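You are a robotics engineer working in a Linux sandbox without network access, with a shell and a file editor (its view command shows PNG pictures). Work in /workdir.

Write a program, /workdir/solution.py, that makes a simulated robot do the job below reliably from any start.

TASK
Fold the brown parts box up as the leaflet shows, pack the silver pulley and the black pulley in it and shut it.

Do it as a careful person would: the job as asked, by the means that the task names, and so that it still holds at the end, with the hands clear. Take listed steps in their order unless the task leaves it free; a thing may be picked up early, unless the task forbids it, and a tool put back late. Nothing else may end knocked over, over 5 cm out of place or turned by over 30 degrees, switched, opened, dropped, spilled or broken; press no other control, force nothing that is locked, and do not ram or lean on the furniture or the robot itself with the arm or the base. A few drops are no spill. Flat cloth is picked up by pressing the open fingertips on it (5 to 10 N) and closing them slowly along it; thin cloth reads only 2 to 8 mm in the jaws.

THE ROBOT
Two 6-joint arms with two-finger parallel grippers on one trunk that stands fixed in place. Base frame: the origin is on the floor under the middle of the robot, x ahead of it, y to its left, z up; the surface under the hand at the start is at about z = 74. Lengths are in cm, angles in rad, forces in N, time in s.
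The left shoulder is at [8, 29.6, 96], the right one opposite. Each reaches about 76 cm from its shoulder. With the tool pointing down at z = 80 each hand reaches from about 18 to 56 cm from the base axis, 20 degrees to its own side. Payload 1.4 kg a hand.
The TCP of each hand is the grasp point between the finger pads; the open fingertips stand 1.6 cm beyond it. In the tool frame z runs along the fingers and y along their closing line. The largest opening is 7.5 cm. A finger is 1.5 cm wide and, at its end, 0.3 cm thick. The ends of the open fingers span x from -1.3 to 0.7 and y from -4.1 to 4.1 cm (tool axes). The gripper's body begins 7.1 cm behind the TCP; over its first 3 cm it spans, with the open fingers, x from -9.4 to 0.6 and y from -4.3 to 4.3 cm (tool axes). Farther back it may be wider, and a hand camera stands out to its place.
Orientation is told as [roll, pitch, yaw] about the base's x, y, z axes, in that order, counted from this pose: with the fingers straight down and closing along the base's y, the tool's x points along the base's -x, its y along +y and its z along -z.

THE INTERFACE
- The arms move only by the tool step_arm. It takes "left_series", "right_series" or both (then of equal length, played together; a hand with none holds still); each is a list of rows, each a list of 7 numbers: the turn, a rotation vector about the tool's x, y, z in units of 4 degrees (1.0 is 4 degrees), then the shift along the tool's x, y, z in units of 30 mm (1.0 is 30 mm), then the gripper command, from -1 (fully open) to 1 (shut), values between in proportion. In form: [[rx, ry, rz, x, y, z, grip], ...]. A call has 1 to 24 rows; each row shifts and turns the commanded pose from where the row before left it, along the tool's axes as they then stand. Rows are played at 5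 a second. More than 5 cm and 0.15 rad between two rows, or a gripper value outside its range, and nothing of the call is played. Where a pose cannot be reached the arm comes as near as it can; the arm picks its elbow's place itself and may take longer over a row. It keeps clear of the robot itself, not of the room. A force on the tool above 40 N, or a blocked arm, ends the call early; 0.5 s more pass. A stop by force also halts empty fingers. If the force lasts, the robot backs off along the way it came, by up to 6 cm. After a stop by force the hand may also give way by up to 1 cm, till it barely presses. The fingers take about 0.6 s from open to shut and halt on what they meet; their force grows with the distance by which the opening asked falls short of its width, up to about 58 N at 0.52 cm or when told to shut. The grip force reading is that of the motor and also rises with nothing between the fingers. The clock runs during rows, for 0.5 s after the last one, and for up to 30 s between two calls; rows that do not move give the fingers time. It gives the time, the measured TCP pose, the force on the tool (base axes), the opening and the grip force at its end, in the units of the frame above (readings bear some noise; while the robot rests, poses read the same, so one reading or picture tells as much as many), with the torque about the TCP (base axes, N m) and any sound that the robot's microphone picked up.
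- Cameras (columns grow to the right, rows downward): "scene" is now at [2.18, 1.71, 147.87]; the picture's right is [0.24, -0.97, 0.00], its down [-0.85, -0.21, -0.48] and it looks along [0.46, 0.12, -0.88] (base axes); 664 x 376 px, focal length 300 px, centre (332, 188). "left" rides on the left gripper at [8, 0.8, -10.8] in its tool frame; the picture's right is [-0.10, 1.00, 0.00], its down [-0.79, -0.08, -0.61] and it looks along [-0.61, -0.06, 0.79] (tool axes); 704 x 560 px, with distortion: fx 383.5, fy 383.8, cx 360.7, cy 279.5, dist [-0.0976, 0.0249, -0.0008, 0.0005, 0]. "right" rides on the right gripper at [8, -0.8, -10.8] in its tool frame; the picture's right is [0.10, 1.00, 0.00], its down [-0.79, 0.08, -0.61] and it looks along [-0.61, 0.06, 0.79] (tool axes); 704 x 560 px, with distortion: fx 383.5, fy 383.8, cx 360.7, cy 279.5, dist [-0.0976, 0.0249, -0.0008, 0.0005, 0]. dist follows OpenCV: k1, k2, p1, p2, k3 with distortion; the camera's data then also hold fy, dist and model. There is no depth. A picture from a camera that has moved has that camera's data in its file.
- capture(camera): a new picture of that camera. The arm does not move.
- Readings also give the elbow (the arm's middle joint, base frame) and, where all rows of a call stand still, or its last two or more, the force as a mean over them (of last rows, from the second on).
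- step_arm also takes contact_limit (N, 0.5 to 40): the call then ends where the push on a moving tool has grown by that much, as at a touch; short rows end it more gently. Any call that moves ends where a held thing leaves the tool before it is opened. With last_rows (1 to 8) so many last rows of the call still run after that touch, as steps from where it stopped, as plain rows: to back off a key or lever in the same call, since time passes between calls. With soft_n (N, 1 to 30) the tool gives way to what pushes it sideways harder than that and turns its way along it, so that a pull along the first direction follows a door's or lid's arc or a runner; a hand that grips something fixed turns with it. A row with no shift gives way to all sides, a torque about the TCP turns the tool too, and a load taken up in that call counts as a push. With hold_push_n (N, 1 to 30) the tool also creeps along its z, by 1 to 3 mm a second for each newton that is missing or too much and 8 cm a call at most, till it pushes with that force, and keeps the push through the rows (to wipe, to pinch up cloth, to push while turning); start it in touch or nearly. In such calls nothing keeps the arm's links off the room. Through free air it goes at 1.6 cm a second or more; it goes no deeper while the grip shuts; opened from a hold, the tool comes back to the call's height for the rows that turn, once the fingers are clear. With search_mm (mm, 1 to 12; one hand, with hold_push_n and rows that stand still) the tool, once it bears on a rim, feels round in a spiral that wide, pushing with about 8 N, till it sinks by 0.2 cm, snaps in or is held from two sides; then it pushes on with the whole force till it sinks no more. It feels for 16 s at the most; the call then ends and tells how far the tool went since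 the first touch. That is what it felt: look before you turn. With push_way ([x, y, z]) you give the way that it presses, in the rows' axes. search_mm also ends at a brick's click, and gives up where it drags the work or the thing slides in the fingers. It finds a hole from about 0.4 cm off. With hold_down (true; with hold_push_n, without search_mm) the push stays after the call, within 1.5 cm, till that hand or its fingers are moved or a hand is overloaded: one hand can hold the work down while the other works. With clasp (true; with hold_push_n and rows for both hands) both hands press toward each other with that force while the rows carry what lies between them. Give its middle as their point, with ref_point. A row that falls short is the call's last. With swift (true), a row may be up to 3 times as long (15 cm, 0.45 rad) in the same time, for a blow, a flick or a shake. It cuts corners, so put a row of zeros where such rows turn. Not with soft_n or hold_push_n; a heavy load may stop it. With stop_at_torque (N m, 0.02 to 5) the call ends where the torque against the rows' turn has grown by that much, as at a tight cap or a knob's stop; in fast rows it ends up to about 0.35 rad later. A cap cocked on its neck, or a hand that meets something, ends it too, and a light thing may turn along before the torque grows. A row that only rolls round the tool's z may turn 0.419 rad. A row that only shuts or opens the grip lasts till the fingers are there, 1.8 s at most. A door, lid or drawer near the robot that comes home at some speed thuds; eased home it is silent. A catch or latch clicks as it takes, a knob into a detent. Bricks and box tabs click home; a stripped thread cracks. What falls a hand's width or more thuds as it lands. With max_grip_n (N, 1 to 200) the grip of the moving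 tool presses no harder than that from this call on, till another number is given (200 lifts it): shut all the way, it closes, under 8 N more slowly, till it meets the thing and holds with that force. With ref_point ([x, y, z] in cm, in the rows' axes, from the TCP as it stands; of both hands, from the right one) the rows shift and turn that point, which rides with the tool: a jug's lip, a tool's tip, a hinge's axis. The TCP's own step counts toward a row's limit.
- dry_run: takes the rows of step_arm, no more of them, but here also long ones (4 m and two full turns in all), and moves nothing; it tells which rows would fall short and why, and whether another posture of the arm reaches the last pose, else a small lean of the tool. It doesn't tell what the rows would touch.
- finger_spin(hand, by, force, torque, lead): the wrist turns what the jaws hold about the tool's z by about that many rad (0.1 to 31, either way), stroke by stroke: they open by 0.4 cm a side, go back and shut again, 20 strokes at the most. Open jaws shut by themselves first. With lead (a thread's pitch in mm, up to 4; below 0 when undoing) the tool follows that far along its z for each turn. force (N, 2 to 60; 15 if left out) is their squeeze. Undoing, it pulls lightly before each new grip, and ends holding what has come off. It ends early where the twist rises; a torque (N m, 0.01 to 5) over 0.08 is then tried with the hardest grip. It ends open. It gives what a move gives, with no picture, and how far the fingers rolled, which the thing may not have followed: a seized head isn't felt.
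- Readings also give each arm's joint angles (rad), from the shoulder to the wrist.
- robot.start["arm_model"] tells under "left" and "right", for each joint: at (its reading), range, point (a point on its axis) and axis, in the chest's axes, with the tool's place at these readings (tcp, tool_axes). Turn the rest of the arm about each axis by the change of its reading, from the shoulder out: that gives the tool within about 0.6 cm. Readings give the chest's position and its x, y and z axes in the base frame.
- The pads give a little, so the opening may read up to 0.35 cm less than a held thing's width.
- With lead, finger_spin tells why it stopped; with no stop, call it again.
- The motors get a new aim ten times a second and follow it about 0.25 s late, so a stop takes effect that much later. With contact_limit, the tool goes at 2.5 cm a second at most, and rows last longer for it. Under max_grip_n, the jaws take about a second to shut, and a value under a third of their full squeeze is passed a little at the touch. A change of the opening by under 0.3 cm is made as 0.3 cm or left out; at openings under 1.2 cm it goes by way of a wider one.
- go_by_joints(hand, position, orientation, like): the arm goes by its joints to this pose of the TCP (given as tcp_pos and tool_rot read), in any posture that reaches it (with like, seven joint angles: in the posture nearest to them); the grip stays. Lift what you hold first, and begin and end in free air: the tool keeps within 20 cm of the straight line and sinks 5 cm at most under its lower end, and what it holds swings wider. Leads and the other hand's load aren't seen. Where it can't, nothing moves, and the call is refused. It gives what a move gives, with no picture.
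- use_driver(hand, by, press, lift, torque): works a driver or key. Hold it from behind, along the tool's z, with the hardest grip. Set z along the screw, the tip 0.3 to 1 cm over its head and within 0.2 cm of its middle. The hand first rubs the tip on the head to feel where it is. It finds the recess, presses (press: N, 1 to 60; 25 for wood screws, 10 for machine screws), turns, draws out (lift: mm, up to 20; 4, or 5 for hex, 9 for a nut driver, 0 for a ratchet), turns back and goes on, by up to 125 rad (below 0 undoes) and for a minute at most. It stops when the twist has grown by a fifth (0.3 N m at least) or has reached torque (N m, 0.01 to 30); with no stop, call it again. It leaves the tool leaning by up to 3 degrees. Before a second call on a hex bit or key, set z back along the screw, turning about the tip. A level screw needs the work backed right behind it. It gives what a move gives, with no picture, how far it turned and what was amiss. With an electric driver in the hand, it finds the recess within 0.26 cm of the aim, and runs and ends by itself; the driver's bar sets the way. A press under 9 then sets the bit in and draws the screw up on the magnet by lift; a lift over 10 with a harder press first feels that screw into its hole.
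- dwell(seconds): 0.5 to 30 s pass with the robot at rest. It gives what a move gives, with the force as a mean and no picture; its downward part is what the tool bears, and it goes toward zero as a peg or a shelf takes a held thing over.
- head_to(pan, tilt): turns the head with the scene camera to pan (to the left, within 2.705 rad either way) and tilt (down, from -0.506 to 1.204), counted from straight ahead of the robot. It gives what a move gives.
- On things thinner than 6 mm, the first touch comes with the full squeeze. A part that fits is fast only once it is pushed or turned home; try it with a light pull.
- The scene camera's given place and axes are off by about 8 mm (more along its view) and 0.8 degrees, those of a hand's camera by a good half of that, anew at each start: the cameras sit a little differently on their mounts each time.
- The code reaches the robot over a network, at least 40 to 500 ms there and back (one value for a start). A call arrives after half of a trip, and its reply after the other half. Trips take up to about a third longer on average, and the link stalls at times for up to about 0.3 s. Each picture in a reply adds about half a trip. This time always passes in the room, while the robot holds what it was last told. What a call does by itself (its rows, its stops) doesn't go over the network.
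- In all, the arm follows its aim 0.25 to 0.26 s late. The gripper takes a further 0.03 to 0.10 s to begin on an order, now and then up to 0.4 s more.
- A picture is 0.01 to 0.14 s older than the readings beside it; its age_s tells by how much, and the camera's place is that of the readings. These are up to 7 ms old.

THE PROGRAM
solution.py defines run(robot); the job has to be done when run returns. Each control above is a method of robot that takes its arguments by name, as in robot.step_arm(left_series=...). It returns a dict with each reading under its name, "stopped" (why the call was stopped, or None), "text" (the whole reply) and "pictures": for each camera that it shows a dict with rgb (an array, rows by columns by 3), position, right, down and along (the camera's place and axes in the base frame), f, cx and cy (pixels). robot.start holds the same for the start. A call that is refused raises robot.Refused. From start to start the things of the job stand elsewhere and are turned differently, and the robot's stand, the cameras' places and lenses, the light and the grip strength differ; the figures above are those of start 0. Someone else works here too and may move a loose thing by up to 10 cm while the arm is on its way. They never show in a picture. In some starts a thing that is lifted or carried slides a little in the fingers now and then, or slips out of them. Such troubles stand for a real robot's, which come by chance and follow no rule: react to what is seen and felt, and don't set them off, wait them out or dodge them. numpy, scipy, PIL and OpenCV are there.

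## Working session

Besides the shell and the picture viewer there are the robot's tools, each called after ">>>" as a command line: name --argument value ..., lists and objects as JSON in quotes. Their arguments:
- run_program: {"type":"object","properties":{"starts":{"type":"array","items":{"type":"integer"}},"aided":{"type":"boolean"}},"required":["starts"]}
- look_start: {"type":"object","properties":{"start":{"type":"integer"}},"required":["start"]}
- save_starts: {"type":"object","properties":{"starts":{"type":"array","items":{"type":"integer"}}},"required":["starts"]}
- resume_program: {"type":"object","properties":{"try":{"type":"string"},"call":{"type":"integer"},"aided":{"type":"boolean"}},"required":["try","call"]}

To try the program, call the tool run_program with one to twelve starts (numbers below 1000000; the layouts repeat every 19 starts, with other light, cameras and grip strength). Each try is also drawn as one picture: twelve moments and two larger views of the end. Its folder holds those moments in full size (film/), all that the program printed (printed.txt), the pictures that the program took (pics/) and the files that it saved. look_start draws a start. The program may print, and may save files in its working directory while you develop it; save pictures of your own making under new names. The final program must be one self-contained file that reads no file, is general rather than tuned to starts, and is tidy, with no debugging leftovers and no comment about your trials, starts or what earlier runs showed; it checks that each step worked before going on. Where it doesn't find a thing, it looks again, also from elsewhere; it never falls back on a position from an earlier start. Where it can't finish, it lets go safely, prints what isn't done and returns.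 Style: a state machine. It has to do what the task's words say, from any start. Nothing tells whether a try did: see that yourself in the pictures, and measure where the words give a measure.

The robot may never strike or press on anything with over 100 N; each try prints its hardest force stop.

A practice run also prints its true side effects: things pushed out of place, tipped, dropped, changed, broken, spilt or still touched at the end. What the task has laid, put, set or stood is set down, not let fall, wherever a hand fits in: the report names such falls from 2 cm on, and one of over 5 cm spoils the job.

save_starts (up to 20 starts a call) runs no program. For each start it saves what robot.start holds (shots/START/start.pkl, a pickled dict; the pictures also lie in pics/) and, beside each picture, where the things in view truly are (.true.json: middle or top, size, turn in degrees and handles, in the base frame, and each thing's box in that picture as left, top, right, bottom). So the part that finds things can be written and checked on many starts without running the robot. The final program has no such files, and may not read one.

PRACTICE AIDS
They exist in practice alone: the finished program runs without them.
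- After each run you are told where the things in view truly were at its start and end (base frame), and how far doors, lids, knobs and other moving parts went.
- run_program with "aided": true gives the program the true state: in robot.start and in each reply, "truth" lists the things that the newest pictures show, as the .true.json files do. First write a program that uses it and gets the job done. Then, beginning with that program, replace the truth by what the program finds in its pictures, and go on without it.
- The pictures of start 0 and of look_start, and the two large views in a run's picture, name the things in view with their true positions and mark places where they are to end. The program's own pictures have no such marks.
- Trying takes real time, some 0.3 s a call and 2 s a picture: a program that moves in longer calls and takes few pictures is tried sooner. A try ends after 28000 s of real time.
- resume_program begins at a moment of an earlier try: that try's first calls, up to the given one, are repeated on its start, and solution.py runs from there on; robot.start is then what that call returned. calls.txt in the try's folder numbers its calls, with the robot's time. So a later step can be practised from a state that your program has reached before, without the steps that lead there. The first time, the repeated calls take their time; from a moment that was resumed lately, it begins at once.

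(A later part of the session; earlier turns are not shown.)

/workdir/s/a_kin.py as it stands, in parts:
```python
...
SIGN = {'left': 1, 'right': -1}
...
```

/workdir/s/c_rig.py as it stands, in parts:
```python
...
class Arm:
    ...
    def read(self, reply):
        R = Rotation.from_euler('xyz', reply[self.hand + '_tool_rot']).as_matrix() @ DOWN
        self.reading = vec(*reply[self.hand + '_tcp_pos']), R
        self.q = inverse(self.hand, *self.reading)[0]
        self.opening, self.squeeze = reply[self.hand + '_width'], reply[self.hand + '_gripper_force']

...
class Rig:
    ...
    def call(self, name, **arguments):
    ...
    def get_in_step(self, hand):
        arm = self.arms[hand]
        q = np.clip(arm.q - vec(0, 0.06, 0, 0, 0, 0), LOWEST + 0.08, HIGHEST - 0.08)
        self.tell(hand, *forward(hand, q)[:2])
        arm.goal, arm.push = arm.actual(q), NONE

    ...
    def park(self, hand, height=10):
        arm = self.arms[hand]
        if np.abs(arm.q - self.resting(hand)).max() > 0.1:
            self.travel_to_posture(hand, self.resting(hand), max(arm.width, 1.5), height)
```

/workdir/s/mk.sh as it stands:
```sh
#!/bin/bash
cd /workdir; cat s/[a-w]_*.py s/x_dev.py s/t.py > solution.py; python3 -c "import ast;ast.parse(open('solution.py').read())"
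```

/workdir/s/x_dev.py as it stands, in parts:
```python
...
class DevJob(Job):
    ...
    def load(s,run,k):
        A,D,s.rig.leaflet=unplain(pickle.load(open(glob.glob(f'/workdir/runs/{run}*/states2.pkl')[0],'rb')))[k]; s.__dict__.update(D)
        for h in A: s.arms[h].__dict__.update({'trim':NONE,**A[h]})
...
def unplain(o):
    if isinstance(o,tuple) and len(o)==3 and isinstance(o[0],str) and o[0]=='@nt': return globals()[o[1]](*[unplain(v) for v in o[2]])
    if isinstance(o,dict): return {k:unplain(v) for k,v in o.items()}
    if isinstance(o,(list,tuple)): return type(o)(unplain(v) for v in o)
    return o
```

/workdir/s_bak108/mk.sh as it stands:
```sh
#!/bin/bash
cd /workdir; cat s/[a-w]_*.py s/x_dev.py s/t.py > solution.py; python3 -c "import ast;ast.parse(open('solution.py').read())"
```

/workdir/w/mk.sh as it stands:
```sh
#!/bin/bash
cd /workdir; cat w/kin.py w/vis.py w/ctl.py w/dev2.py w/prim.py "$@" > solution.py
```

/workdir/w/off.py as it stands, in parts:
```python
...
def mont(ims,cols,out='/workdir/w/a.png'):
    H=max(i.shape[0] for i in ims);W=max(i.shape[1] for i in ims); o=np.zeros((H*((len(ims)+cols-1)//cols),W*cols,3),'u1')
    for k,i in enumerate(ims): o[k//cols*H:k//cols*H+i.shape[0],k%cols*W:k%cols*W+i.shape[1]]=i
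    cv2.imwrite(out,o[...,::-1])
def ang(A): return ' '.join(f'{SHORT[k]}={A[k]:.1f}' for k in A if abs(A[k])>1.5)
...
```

```bash
cd /workdir; cat > w/e.py <<'E'
exec(open('/workdir/w/off.py').read())
for run in ('071','096','097','098'):
    for f in glob.glob(f'/workdir/runs/{run}*/states2.pkl'):
        S=unplain(pickle.load(open(f,'rb')))
        for k in S: print(run,k,ang(S[k][1]['angles']))
E
python3 w/e.py; cat s/d_eye.py
```

```text
071 180 LS=71.7 RS=50.9 FL=105.1
071 193 LS=85.5 RS=50.8 FL=105.3
071 206 LS=81.1 RS=76.7 FL=105.3
096 231 LS=81.3 RS=80.8 RFE=-60.0 RBE=-41.4 FL=94.8
097 255 LS=81.1 RS=81.4 LFE=-41.3 RFE=-44.0 LBE=-41.7 RBE=-41.4 FL=95.6
097 274 LS=90.4 RS=82.0 LFE=92.8 RFE=-44.0 LBE=-35.9 RBE=-43.1 FL=94.8
097 293 LS=92.0 RS=83.3 LFE=94.8 RFE=94.2 LBE=-37.9 RBE=-43.2 FL=93.8
097 311 LS=92.5 RS=82.7 LFE=96.1 RFE=94.5 LBE=87.3 RBE=-44.7 FL=94.6
097 329 LS=90.7 RS=85.5 LFE=96.1 RFE=94.1 LBE=88.7 RBE=96.7 FL=93.5
097 340 LS=95.8 RS=87.9 LFE=94.3 RFE=92.3 LBE=88.5 RBE=96.9 FL=93.8
097 349 LS=91.1 RS=89.1 LFE=91.4 RFE=92.7 LBE=88.4 RBE=97.1 FL=93.8
097 360 LS=93.3 RS=90.4 LFE=93.5 RFE=94.7 LBE=88.4 RBE=95.6 WT=-2.4 IW=15.3 FL=100.1
097 370 LS=93.4 RS=89.5 LFE=93.4 RFE=96.3 LBE=88.9 RBE=95.7 IW=23.4 FL=94.0
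097 380 LS=93.6 RS=89.4 LFE=93.9 RFE=96.7 LBE=88.5 RBE=94.7 IW=31.7 FL=93.6
097 389 LS=92.4 RS=89.9 LFE=93.5 RFE=91.0 LBE=87.9 RBE=93.6 WT=6.0 IW=40.5 FL=93.6
097 409 LS=92.4 RS=91.0 LFE=95.1 RFE=96.3 LBE=87.4 RBE=93.9 WT=41.6 IW=46.7 FL=93.4
098 419 LS=91.7 RS=92.3 LFE=90.8 RFE=91.2 LBE=87.6 RBE=93.5 FW=4.8 WT=47.5 IW=46.7 FL=93.4
098 430 LS=91.7 RS=92.3 LFE=90.7 RFE=91.1 LBE=87.5 RBE=93.5 FW=24.4 WT=47.7 IW=46.6 FL=93.4
098 439 LS=91.7 RS=92.3 LFE=90.6 RFE=91.1 LBE=87.5 RBE=93.5 FW=24.4 WT=47.6 IW=46.6 FL=92.9
098 444 LS=92.3 RS=92.0 LFE=89.3 RFE=89.1 LBE=87.5 RBE=93.4 FW=50.9 WT=42.2 IW=63.7 FL=92.1
098 450 LS=92.3 RS=92.0 LFE=89.3 RFE=89.1 LBE=87.5 RBE=93.4 FW=50.9 WT=42.2 IW=63.7 FL=92.1
098 460 LS=92.3 RS=92.0 LFE=89.3 RFE=89.1 LBE=87.5 RBE=93.4 FW=50.9 WT=42.2 IW=63.7 FL=92.1
098 464 LS=92.3 RS=92.0 LFE=89.3 RFE=89.1 LBE=87.5 RBE=93.4 FW=50.9 WT=42.2 IW=63.7 FL=92.1
# ---------------------------------------------------------------- seeing the box

Edges = namedtuple('Edges', 'points pixels across panel sign bare gated')


def disc(size): return cv2.getStructuringElement(cv2.MORPH_ELLIPSE, (size, size))


class View:
    """A picture with the place of its camera, and the box as that camera has it."""

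    def __init__(self, picture, camera, box=None):
        self.camera, self.box, self.rgb = camera, box, picture['rgb']
        self.focal, self.centre = vec(picture['f'], picture.get('fy', picture['f'])), vec(picture['cx'], picture['cy'])
        self.lens, self.close = vec(*picture.get('dist', np.zeros(5))), 'dist' in picture
        self.play = vec(0.012, 0.012, 0.06, 1.5, 1.5, 0.5) if self.close else vec(0.002, 0.002, 0.06, 1.5, 1.5, 0.05)
        self.size = vec(*self.rgb.shape[1::-1])
        soft = cv2.GaussianBlur(self.rgb.astype('f4'), (0, 0), 1.0 if self.close else 0.6) + 2
        self.red, self.warm = np.log(soft[..., 0] / soft[..., 1]), np.log(soft[..., 1] / soft[..., 2])
        brown = (self.red > 0.06) & (self.red + self.warm > 0.3)
        self.level = float(np.percentile(soft[..., 0][brown], 75)) if brown.sum() > 50 else 180.0
        self.card, self.mat = brown & (soft[..., 0] > 0.2 * self.level), (self.red < -0.04) & (self.warm > 0.08)
        foreign = cv2.morphologyEx((~self.card & ~self.mat).astype('u1'), cv2.MORPH_OPEN, disc(9 if self.close else 5))
        shade = cv2.GaussianBlur(self.rgb.astype('f4'), (0, 0), 0.7) @ np.array([1, -0.4, -0.2], 'f4') / self.level
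        self.layers = np.dstack([shade, self.card, self.mat, cv2.dilate(foreign, disc(9 if self.close else 3))]).astype('f4')

    def project(self, points):
        seen = self.camera.into(points)
        u, v = np.moveaxis(np.clip(seen[..., :2] / np.maximum(seen[..., 2:], 1e-3), -1.6, 1.6), -1, 0)
        (k1, k2, p1, p2, _), r2 = self.lens, u * u + v * v
        k = 1 + k1 * r2 + k2 * r2 * r2
        return np.stack([u * k + 2 * p1 * u * v + p2 * (r2 + 2 * u * u), v * k + p1 * (r2 + 2 * v * v) + 2 * p2 * u * v], -1) * self.focal + self.centre

    def rays(self, pixels):
        flat = cv2.undistortPoints(((np.reshape(pixels, (-1, 1, 2)) - self.centre) / self.focal), np.eye(3), self.lens)[:, 0]
        return np.c_[flat, np.ones(len(flat))] @ self.camera.R.T

    def on_level(self, pixels, z):
        rays = self.rays(pixels)
        return self.camera.p + rays * (z - self.camera.p[2]) / np.minimum(rays[:, 2:], -1e-3)

    def shows(self, pixels, margin=6): return ((pixels > margin) & (pixels < self.size - margin)).all(-1)

    @staticmethod
    def sample(image, pixels):
        pixels = pixels.astype('f4')
        return cv2.remap(image, pixels[..., 0], pixels[..., 1], cv2.INTER_LINEAR, borderMode=cv2.BORDER_REPLICATE)

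    def edges(self, shape):
        """The edges of the box that this camera should see, and what each should look like."""
        eye, R = self.box.into(self.camera.p), shape.R[RIM_PANEL]
        side = np.sign(np.einsum('ij,ij->i', eye - shape.p, shape.R[:, :, 2]))[RIM_PANEL]
        bend = np.where(RIM_CREASE > 0, shape.angles[RIM_CREASE], 0)
        back = CARD / 2 * np.tan(np.radians(np.clip(bend * side, 0, 120)) / 2)
        out, up = np.einsum('nij,nj->ni', R, RIM_OUT), R[:, :, 2] * side[:, None]
        near = np.einsum('nij,nj->ni', R, RIM) + shape.p[RIM_PANEL] - out * back[:, None] + up * CARD / 2
        sight = (eye - near) / np.linalg.norm(eye - near, axis=1, keepdims=True)
        facing, cut = np.sum(sight * up, 1), (RIM_CREASE == 0) & (np.sum(sight * out, 1) > 0.15)
        shaded = (side < 0) & (up[:, 2] < 0.5)
        keep = ((RIM_CREASE <= 0) | ((np.abs(bend) > 25) & (facing > 0.15))) & (cut | ~shaded | (facing > (0.2 if self.close else 0.5)))
        far = keep & cut & self.close & ~shaded & (np.sum(sight * out, 1) > 0.5)
        index = np.r_[np.nonzero(keep)[0], np.nonzero(far)[0]]
        points, beyond = np.r_[near[keep], (near - up * CARD)[far]], np.r_[(near - up * CARD * cut[:, None])[keep], (near - up * CARD)[far]]
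        out, up, is_far = out[index], up[index], np.arange(len(index)) >= keep.sum()
        fluted = (cut & (np.abs(RIM_OUT[:, 0]) > 0.7))[index] & ~is_far
        pixels = self.project(self.box.out(points))
        along = self.project(self.box.out(points + 0.05 * np.cross(out, up))) - pixels
        across = along[:, ::-1] * [1, -1] / (np.linalg.norm(along, axis=1, keepdims=True) + 1e-9)
        across *= np.sign(np.sum(across * (self.project(self.box.out(points + 0.05 * (out - up * cut[index, None]))) - pixels), 1))[:, None]
        hits = shape.hits(eye, points - eye)
        hits[RIM_PANEL[index], np.arange(len(index))] = np.inf
        seen = self.shows(pixels) & (hits.min(0) > 1 - 0.1 / np.linalg.norm(points - eye, axis=1)) & (np.linalg.norm(along, axis=1) > 0.05)
        behind = self.rays(self.project(self.box.out(beyond)) + across * (4 if self.close else 1.5)) @ self.box.R
        bare, slot = np.isinf(shape.hits(eye, behind).min(0)), RIM_CREASE[index] < 0
        sign = np.where(is_far, -1, np.where(bare | slot | (cut & ~shaded)[index], 1, 0))
        seen &= ~(is_far & bare) & (self.close | ~slot)
        points = points - up * CARD / 2 * (fluted & bare)[:, None]
        pixels = self.project(self.box.out(points))
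        return Edges(*(a[seen] for a in (points, pixels, across, RIM_PANEL[index], sign, bare, ~slot)))

    def answers(self, edges, reach):
        """Offsets across each edge in pixels, how well the picture shows it at each, and whether it is in the clear."""
        look = 24 if self.close else 8
        steps = np.arange(-2 * reach - look, 2 * reach + look + 1) / 2
        shade, card, mat, hidden = np.moveaxis(self.sample(self.layers, edges.pixels[:, None] + edges.across[:, None] * steps[:, None]), -1, 0)

        def at(layer, shift): return layer[:, look + shift:len(steps) - look + shift]
        def ahead(layer): return np.max([at(layer, shift) for shift in range(4, look + 1, 4)], 0)
        drop, sign = at(shade, -2) - at(shade, 2), edges.sign[:, None]
        fitting = np.where(sign > 0, at(card, -5) * np.where(edges.bare[:, None], ahead(mat), ahead(card)), np.maximum(at(card, 5), at(card, 9 if self.close else 5)))
        clear = at(hidden, 0) < 0.5
        strength = np.where(sign == 0, 0.8 * np.abs(drop), sign * drop) * np.where(edges.gated[:, None], fitting, 1) * clear
        return steps[look:-look], strength, clear[:, 2 * reach]

    def agreement(self, shape):
        """How well the picture bears out the edges of this shape: for each, from below 0 up to 1, and its panel."""
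        edges = self.edges(shape)
        if not len(edges.panel):
            return np.zeros(0), edges.panel
        _, strength, clear = self.answers(edges, 2 if self.close else 1)
        return (np.minimum(strength.max(1) / 0.1, 1.35) - 0.35)[clear], edges.panel[clear]

    def matches(self, shape, reach, ignored):
        """The edges of the shape, each with the pixel where the picture shows it, and a weight."""
        edges = self.edges(shape)
        edges = Edges(*(a[~ignored[edges.panel] & (edges.bare | (reach <= 6))] for a in edges))
        if not len(edges.panel):
            return edges, np.zeros(0), np.zeros(0)
        steps, strength, _ = self.answers(edges, reach)
        best = np.argmax((strength * np.exp(-0.5 * (steps / reach) ** 2))[:, 1:-1], 1) + 1
        a, b, c = (strength[np.arange(len(best)), best + d] for d in (-1, 0, 1))
        offset = steps[best] + 0.25 * np.clip((a - c) / np.minimum(a - 2 * b + c, -1e-6), -2, 2)
        weight = np.clip((b - 0.025) / 0.1, 0, 1) * np.where(edges.bare, 1, 0.5)
        return edges, np.sum(edges.across * edges.pixels, 1) + offset, weight


def fit_box(views, angles, doubt, reaches, ignored=()):
    """Move the box in each view, and bend its creases, till its edges lie on those in the pictures."""
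    n, first = 6 * len(views), vec(0, *(angles[name] for name in NAMES[1:]))
    left_out = CARRIES[[NAMES.index(name) for name in ignored]].any(0)
    firmness = 1 / np.r_[np.ravel([view.play for view in views]), 1, [doubt[name] for name in NAMES[1:]]] ** 2
    state, starts = np.zeros(n + len(NAMES)), [view.box for view in views]
    shape = Shape(angles)
    for reach in reaches:
        found = [view.matches(shape, reach if view.close else math.ceil(reach / 3), left_out) for view in views]
        flat = [np.einsum('nji,nj->ni', shape.R[edges.panel], edges.points - shape.p[edges.panel]) for edges, _, _ in found]
        for _ in range(3):
            normal, slope = np.diag(firmness), firmness * state
            axes, hinges = np.einsum('ijk,ik->ij', shape.R, AXIS), np.einsum('ijk,ik->ij', shape.R, HINGE) + shape.p
            for v, (view, (edges, target, weight)) in enumerate(zip(views, found)):
                points = np.einsum('nij,nj->ni', shape.R[edges.panel], flat[v]) + shape.p[edges.panel]
                where = [np.sum(edges.across * view.project(view.box.out(points + d)), 1) for d in (NONE, *0.01 * np.eye(3))]
                miss, lean = where[0] - target, (np.array(where[1:]) - where[0]).T / 0.01
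                J = np.zeros((len(miss), len(state)))
                J[:, 6 * v:6 * v + 6] = np.c_[np.cross(points, lean), lean]
                J[:, n:] = np.einsum('ni,nji->nj', lean, np.cross(axes, points[:, None] - hinges)) * CARRIES[:, edges.panel].T * math.pi / 180
                scale = max(0.6, (reach if view.close else reach / 3) / 5)
                weight = weight / (1 + (miss / scale) ** 2) / (2 * scale) ** 2
                normal, slope = normal + J.T @ (J * weight[:, None]), slope + J.T @ (weight * miss)
            state = state - np.linalg.solve(normal, slope)
            for view, start, change in zip(views, starts, state[:n].reshape(-1, 6)):
                view.box = Frame(start.R @ turn(change[:3]), start.out(change[3:]))
            angles = dict(zip(NAMES[1:], (first + state[n:])[1:]))
            shape = Shape(angles)
    return angles


def scan_angle(views, angles, name, low, high):
    """The angle of one crease that the pictures bear out best; the wall top turns under an inner wall that keeps its slope."""
    i = NAMES.index(name)
    lever = 1.5 if name == 'wall top' else np.abs(np.cross(RIM[CARRIES[i][RIM_PANEL]] - HINGE[i], AXIS[i])).max()
    trials = [{**angles, 'inner wall': angles['inner wall'] + (name == 'wall top') * (angles[name] - a), name: a}
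              for a in np.arange(low, high, 9 / lever)]
    return max(trials, key=lambda trial: sum(view.agreement(Shape(trial))[0].sum() * (1 if view.close else 0.6) for view in views))


def search_box(view, angles, xs, ys, yaws):
    """The place on the table where the box's outline best parts brown from the rest."""
    shape = Shape(angles)
    edges = view.edges(shape)
    pick = np.nonzero(edges.bare)[0][::3]
    width = 12 if view.close else 3
    rays = [view.rays(edges.pixels[pick] + edges.across[pick] * d) @ view.box.R for d in (-width, width)]
    eye = view.box.into(view.camera.p)
    depth = view.camera.into(view.box.out(edges.points[pick]))[:, 2:]
    points = np.concatenate([eye + ray * depth for ray in rays])
    contrast = cv2.GaussianBlur(view.card.astype('f4') - view.mat, (0, 0), 0.7 * width)
    places = np.array([(x, y, TABLE) for x in xs for y in ys])
    scores = []
    for yaw in yaws:
        pixels = view.project(places[:, None] + points @ about(Z, yaw).T)
        values = view.sample(contrast, pixels) * view.shows(pixels, 0)
        scores.append(values[:, :len(pick)].mean(1) - values[:, len(pick):].mean(1))
    i, j = np.unravel_index(np.argmax(scores), np.shape(scores))
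    return Frame.on_table(*places[j, :2], yaws[i]), scores[i][j] / 2
```

```bash
cd /workdir; sed -n 40,100p w/ctl.py; sed -n 40,75p w/vis.py; grep -n "def calib" -A32 w/dev2.py; cat s/a_kin.py
```

```text
        q = self.joints_for(tip, R)
        q = q + jacobian(self.side, q)[:3].T @ push / 100 / STIFF
        return fk(self.side, q)[:2]
    def felt(self):
        """Force that the motors put on the fingertips, joint friction included."""
        tau = (ik(self.side, *self.aim)[0] - self.q) * STIFF; w = 1 / np.array([.3, .6, .6, .08, .08, .08])
        return np.linalg.lstsq(jacobian(self.side, self.q)[:3].T / 100 * w[:, None], tau * w, rcond=None)[0]
    def set_fingertips(self, pic, width):
        K = K_of(pic); half = width / 2 + 0.1
        seen = [finger_apex(pic['rgb'], project(K, self.mount_R.T @ (APEX + [0, s * half, 0] - self.mount_t))) for s in (-1, 1)]
        if seen[0] is None or seen[1] is None: return False
        rays = unproject(K, seen); r = rays @ self.mount_R.T
        depth = np.linalg.lstsq(np.c_[-r[0], r[1]], [0, 2 * half, 0], rcond=None)[0]
        self.apex = depth @ rays / 2; self.cam_t = APEX - self.cam_R @ self.apex
        return True
    def calibrate(self, views):
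        """views: (joint readings, camera axes, camera place) as measured on the blank."""
        def misfit(v):
            out = [v[:6] / [0.05, 0.015, 0.015, 0.04, 0.04, 0.03], v[6:9] / 3.0, v[9:] / 0.008]
            for q, Rc, pc in views:
                p, R, _ = fk(self.side, q + v[:6])
                out += [(pc + Rc @ self.apex - p - R @ APEX - v[6:9]) / 0.08, rotvec(Rc @ (R @ turn(v[9:]) @ self.mount_R).T) / 0.003]
            return np.concatenate(out)
        fit = least_squares(misfit, np.zeros(12), loss='soft_l1', f_scale=2.0); v = fit.x
        self.offset, self.shift = v[:6], v[6:9]
        self.cam_R = turn(v[9:]) @ self.mount_R; self.cam_t = APEX - self.cam_R @ self.apex
        self.goal = self.actual(ik(self.side, *self.aim)[0])
        return float(np.sqrt(np.mean(fit.fun[12:] ** 2)))
    return np.c_[uv, np.ones(len(uv))]
def sample(img, px):
    s = px.shape[:-1]; m = px.reshape(-1, s[-1], 2).astype('f4')
    o = cv2.remap(img, m[..., 0], m[..., 1], cv2.INTER_LINEAR, borderMode=cv2.BORDER_REPLICATE)
    return o.reshape(s + img.shape[2:])
def finger_apex(rgb, guess, reach=26):
    """Sub-pixel place of a dark fingertip that points up in a hand picture."""
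    x0, y0 = int(guess[0]) - reach - 14, int(guess[1]) - reach
    cut = rgb[y0:y0 + 2 * reach + 20, x0:x0 + 2 * reach + 28, 1].astype('f4')
    big = cv2.resize(cv2.GaussianBlur(cut, (0, 0), 0.6), None, fx=4, fy=4, interpolation=cv2.INTER_CUBIC)
    dark = np.percentile(big[-40:], 12); level = np.median(big[:60]); apex = None
    for _ in range(2):
        if level < 1.5 * dark + 8: return None
        mask = cv2.morphologyEx((big < (dark + level) / 2).astype('u1'), cv2.MORPH_OPEN, cv2.getStructuringElement(cv2.MORPH_ELLIPSE, (13, 13)))
        n, lab, st, _ = cv2.connectedComponentsWithStats(mask)
        if n < 2: return None
        ys, xs = np.nonzero(lab == 1 + np.argmax(st[1:, 4]))
        top = ys.min()
        if top < 16: return None
        near = ys < top + 12
        if np.ptp(xs[near]) > 60: return None
        apex = np.array([xs[near].mean(), np.percentile(ys[near], 5)])
        ax = int(apex[0]); level = np.median(big[top - 16:top - 8, max(ax - 16, 0):ax + 16]); dark = np.median(big[top + 12:top + 24, max(ax - 4, 0):ax + 4])
    return (apex + 0.5) / 4 - 0.5 + [x0, y0]

NAMES = list(PANELS)
def in_polygon(poly, pts):
    x, y = pts[..., 0], pts[..., 1]; inside = np.zeros(x.shape, bool)
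    for (x0, y0), (x1, y1) in zip(poly, poly[1:] + poly[:1]):
        if y0 != y1: inside ^= ((y0 > y) != (y1 > y)) & (x < x0 + (y - y0) * (x1 - x0) / (y1 - y0))
    return inside
def _cut_edges(gap=0.4):
    rows = []
    loops = [(i, PANELS[n][3]) for i, n in enumerate(NAMES)] + [(0, SLOT), (0, _mirror(SLOT))]
    for k, (i, poly) in enumerate(loops):
        for a, b in zip(np.array(poly), np.roll(poly, -1, 0)):
87:    def calib(s,h,poses):
88-        a=s.arm[h]; views=[]
89-        for i,(p,R) in enumerate(poses):
90-            s.go(h,[(p,R,7.5 if not hasattr(a,'apex') else 0),(p,R)],quiet=True); pic=s.cap(h)
91-            if not hasattr(a,'apex'): print('tips',a.set_fingertips(pic,s.r[h+'_width']))
92-            Rw,pw=a.camera(pic); Rc,tc,n,e,cov=fit_flat(pic,Rw.T@s.bR,Rw.T@(s.bp-pw))
93-            if n>60:
94-                Rt=s.bR@Rc.T; views.append((a.joints_at(pic),Rt,s.bp-Rt@tc))
95-                if hasattr(a,'apex'): rms=a.calibrate(views)
96-            else: print('weak view',n)
97-        print(h,'calibrated',len(views),rms,np.degrees(a.offset),a.shift); s.snap()
98-def low(R,w):
99-    return min((R@V(x,y,0))[2] for x in(-.71,.7) for y in(-w/2-.15,w/2+.15))
import math
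from collections import namedtuple
from itertools import product

import cv2
import numpy as np
from scipy.optimize import least_squares
from scipy.spatial.distance import cdist
from scipy.spatial.transform import Rotation

# ---------------------------------------------------------------- geometry helpers

X, Y, Z = np.eye(3)
NONE = np.zeros(3)
DOWN = np.diag([-1., 1., -1.])      # tool axes with the fingers straight down
TABLE = 74.0


def vec(*v): return np.array(v, float)
def unit(v): return np.asarray(v, float) / np.linalg.norm(v)
def sind(a): return math.sin(math.radians(a))
def cosd(a): return math.cos(math.radians(a))
def turn(v): return Rotation.from_rotvec(v).as_matrix()
def rotvec(R): return Rotation.from_matrix(R).as_rotvec()
def about(axis, degrees): return turn(np.asarray(axis, float) * math.radians(degrees))
def rot_x(a): return np.array([[1, 0, 0], [0, math.cos(a), -math.sin(a)], [0, math.sin(a), math.cos(a)]])
def rot_y(a): return np.array([[math.cos(a), 0, math.sin(a)], [0, 1, 0], [-math.sin(a), 0, math.cos(a)]])
def rot_z(a): return np.array([[math.cos(a), -math.sin(a), 0], [math.sin(a), math.cos(a), 0], [0, 0, 1]])


def tool(yaw, pitch=0.0, roll=0.0):
    """Tool axes for angles in degrees, counted from the fingers pointing down."""
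    return rot_z(math.radians(yaw)) @ rot_y(math.radians(pitch)) @ rot_x(math.radians(roll)) @ DOWN


class Frame(namedtuple('Frame', 'R p')):
    """Axes and origin of a thing in the base frame."""

    @classmethod
    def on_table(cls, x, y, yaw): return cls(rot_z(math.radians(yaw)), vec(x, y, TABLE))

    @property
    def yaw(self): return math.degrees(math.atan2(self.R[1, 0], self.R[0, 0]))
    def flat(self): return Frame.on_table(*self.p[:2], self.yaw)
    def out(self, points): return np.asarray(points) @ self.R.T + self.p
    def into(self, points): return (np.asarray(points) - self.p) @ self.R


BASE = Frame(np.eye(3), NONE)

# ---------------------------------------------------------------- arm kinematics

SIGN = {'left': 1, 'right': -1}
OTHER = {'left': 'right', 'right': 'left'}
LOWEST = vec(-2.583, -1.536, 0.035, -1.536, 0.035, -2.059)
HIGHEST = vec(3.019, 2.059, 3.054, 1.536, 3.107, 2.059)
STIFFNESS = vec(80, 80, 80, 10, 10, 10)         # N m per rad
UPPER_ARM, FOREARM, ELBOW_BEND, WRIST = 26.4, math.hypot(24.5, 6), math.atan2(6, 24.5), 7.4
FLANGE_TO_TCP = vec(-4.4, 0, -16.63)
TIP = vec(-0.27, 0, 1.82)                       # end of the fingers in the tool frame
APEX = vec(0.52, 0, 1.5)                        # the corner of a fingertip that the hand camera sees
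# Spheres (x, y, z, radius; tool frame) round a hand, and the radii along the forearm and wrist.
HAND = np.array([[-.4, 1, -.39, 1.19], [-4.47, 1.73, -5.44, 1.03], [-2.13, 4.88, -6.69, 1.34], [-6.83, 4.81, -9.3, .3],
                 [-6.24, 1.21, -17.13, 5.43], [10.12, 1.46, -10.9, .5], [2.35, .47, -12.92, 1.4]])
HAND = np.r_[HAND, HAND * [1, -1, 1, 1]]
RADII = np.r_[HAND[:, 3], 5, 4.5, 4, 4, 4, 4.09, 3.37, 3.43]
BULK = np.r_[HAND[:, 2] < -6, [True] * 8]       # the spheres that are not on the fingers


def shoulder(hand): return vec(6, 30 * SIGN[hand], 96)


def forward(hand, q):
    """TCP, tool axes and the Jacobian of the fingertips for six joint angles."""
    s = SIGN[hand]
    A = rot_z(-s * q[0])
    across, points = A[:, 1], [shoulder(hand), shoulder(hand) + 2 * A[:, 0]]
    for angle, link in ((q[1], (0, 0, UPPER_ARM)), (q[2] - math.pi / 2, (24.5, 0, 6)), (q[3] - math.pi / 2, (0, 0, -WRIST))):
        A = A @ rot_y(angle)
        points.append(points[-1] + A @ link)
    B = A @ rot_x(s * (q[4] - math.pi / 2)) @ rot_z(s * q[5])
    tcp, R = points[4] + B @ FLANGE_TO_TCP, B @ DOWN
    axes = np.array([-s * Z, across, across, across, s * A[:, 0], s * B[:, 2]])
    return tcp, R, np.c_[np.cross(axes, tcp + R @ TIP - np.array(points + points[4:])), axes].T


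def inverse(hand, tcp, R):
    """Joint angles, their margin to the limits and the arm's spheres, for one pose or an array of poses."""
    s, A = SIGN[hand], R @ DOWN
    flange = tcp - A @ FLANGE_TO_TCP
    W = flange - shoulder(hand)
    azimuth = np.arctan2(W[..., 1], W[..., 0])
    c, n = np.cos(azimuth), np.sin(azimuth)
    ahead = c[..., None] * A[..., 0, :] + n[..., None] * A[..., 1, :]
    aside = c[..., None] * A[..., 1, :] - n[..., None] * A[..., 0, :]
    tilt = np.arctan2(ahead[..., 2], A[..., 2, 2])
    r, z = np.hypot(W[..., 0], W[..., 1]) - 2 + WRIST * np.sin(tilt), W[..., 2] + WRIST * np.cos(tilt)
    span = np.hypot(r, z)
    bend = np.arccos(np.clip((span ** 2 - UPPER_ARM ** 2 - FOREARM ** 2) / (2 * UPPER_ARM * FOREARM), -1, 1))
    lift = np.arctan2(r, z) - np.arctan2(FOREARM * np.sin(bend), UPPER_ARM + FOREARM * np.cos(bend))
    q = np.stack([-s * azimuth, lift, bend + ELBOW_BEND, tilt - lift - bend - ELBOW_BEND + math.pi,
                  math.pi / 2 - s * np.arcsin(np.clip(aside[..., 2], -1, 1)), s * np.arctan2(aside[..., 0], aside[..., 1])], -1)
    margin = np.minimum(np.minimum(q - LOWEST, HIGHEST - q).min(-1), (UPPER_ARM + FOREARM - span) / 10)

    def point(r, z): return shoulder(hand) + np.stack([(r + 2) * c, (r + 2) * n, z], -1)
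    elbow, wrist = point(UPPER_ARM * np.sin(lift), UPPER_ARM * np.cos(lift)), point(r, z)
    links = np.stack([elbow + t * (wrist - elbow) for t in np.linspace(0, 1, 6)] + [(wrist + flange) / 2, flange], -2)
    return q, margin, np.concatenate([tcp[..., None, :] + np.einsum('...ij,kj->...ki', R, HAND[:, :3]), links], -2)


def gap_to_body(spheres):
    """Clearance to the plate that carries both arms."""
    dx, dz = spheres[..., 0] - 17.6, np.abs(spheres[..., 2] - 83.5) - 2.8
    return (np.hypot(np.maximum(dx, 0), np.maximum(dz, 0)) + np.minimum(np.maximum(dx, dz), 0) - RADII).min(-1)


def rooms_between(arm, others):
    """The room that an arm leaves to each of several others; any of them may take a number of postures."""
    distance = cdist(arm.reshape(-1, 3), others.reshape(-1, 3)).reshape(-1, len(RADII), others.size // 3).min(0) - RADII[:, None]
    return (distance.min(0).reshape(len(others), -1, len(RADII)) - RADII).min((1, 2)) / 20 - 0.15


def gap_to_hand(points, tips, R, widths):
    """Least clearance between some points and the fingers and body of a hand, for an array of poses."""
    x, y, z = np.moveaxis(np.einsum('...ji,...nj->...ni', R, points - tips[..., None, :]), -1, 0)
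    aside = np.abs(y) - widths[..., None] / 2
    finger = np.max([z, x - 0.85, (-x - 0.75 + 0.8 * z) / 1.28, -aside, aside - 0.3 + 0.2 * z, -z - 9], 0)
    return np.minimum(finger, np.max([z + 8.9, x - 1, -x - 9.2, np.abs(y) - 4.9], 0)).min(-1)


def tip_drop(R, width):
    """How far the lowest corner of the fingertips lies under their middle."""
    return 0.7 * abs(R[2, 0]) + (width / 2 + 0.15) * abs(R[2, 1])
```

```bash
cd /workdir; cat > w/e.py <<'E'
exec(open('/workdir/w/off.py').read())
ims=[pickle.load(open(f'shots/{k}/start.pkl','rb'))['pictures']['scene']['rgb'] for k in (0,3,7,11,16,17)]
mont(ims,2)
E
python3 w/e.py; cat shots/7/pics/*scene.true.json | python3 -c "
import json,sys
for t in json.load(sys.stdin) if True else []:
    if not t['name'].startswith('brown parts box '): print(t)
" | cut -c1-300
```

```text
Traceback (most recent call last):
  File "<string>", line 4, in <module>
    if not t['name'].startswith('brown parts box '): print(t)
           ~^^^^^^^^
TypeError: string indices must be integers, not 'str'
```

View /workdir/w/a.png

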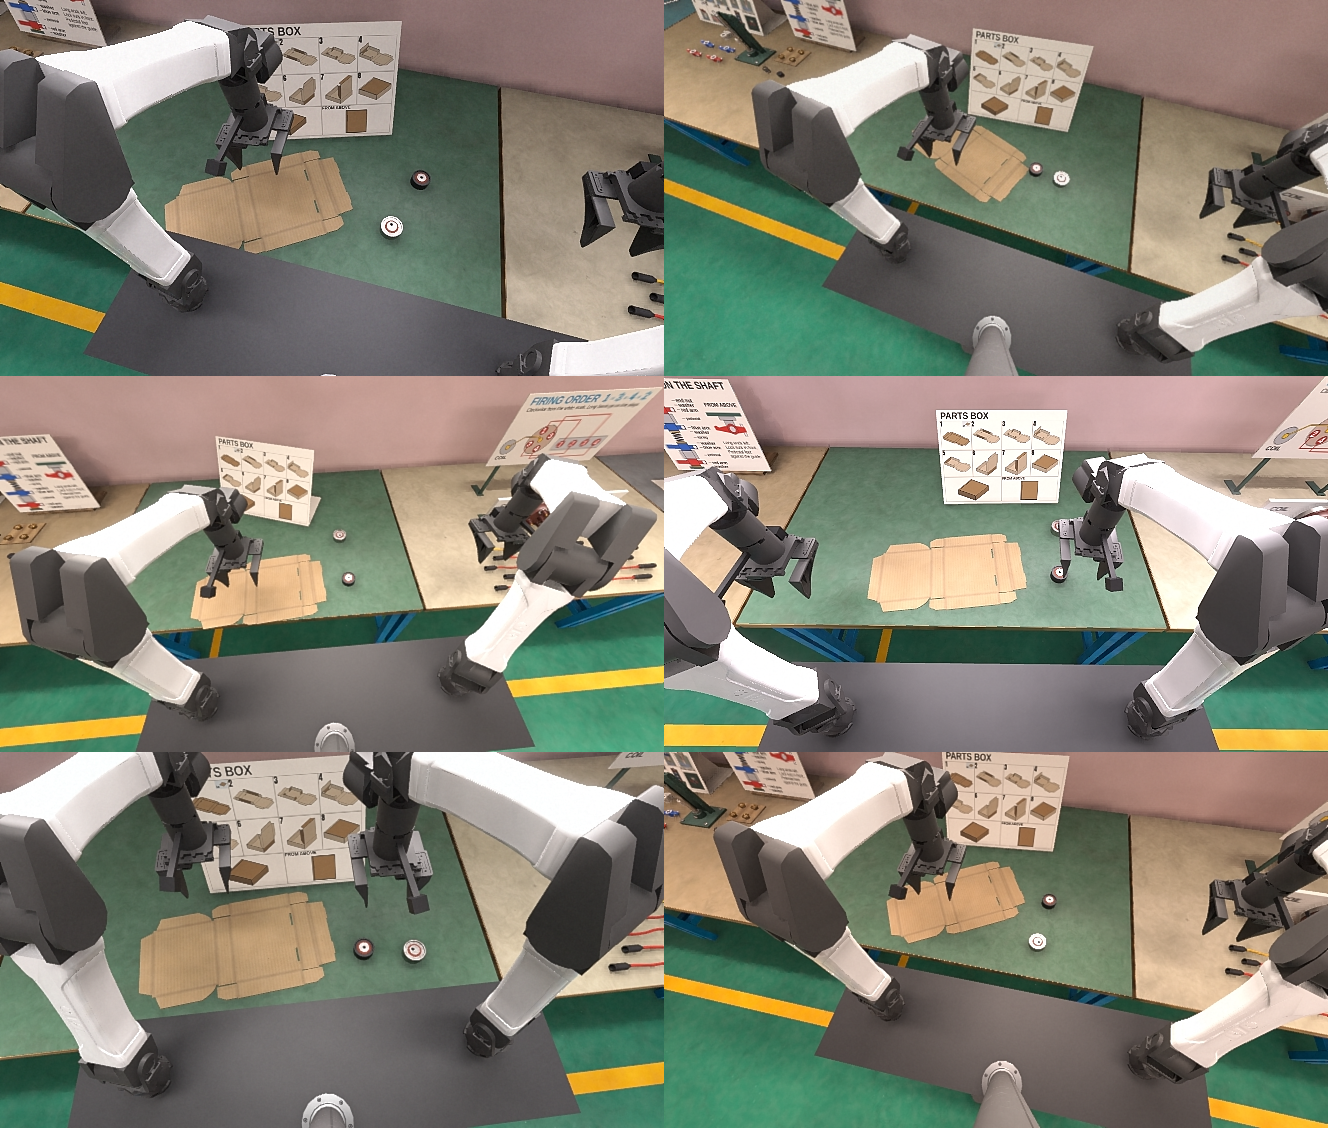

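```bash
cd /workdir; cat > s/t.py <<'E'
def run(robot):
    j=DevJob(robot)
    for h in SIGN: j.rig.get_in_step(h)
    for h in sorted(SIGN,key=lambda h:-SIGN[h]*j.arms[h].reading[0][1]): j.rig.park(h,20)
    j.rig.call('head_to',pan=0.1,tilt=1.02)
    r=j.rig.call('capture',camera='scene')
    pickle.dump(dict(pic=r['pictures']['scene'],truth=r['truth']),open('survey.pkl','wb'))
    print(r['clock'] if 'clock' in r else '', r['pictures']['scene']['position'])
E
sh s/mk.sh
```

```text
(no output)
```

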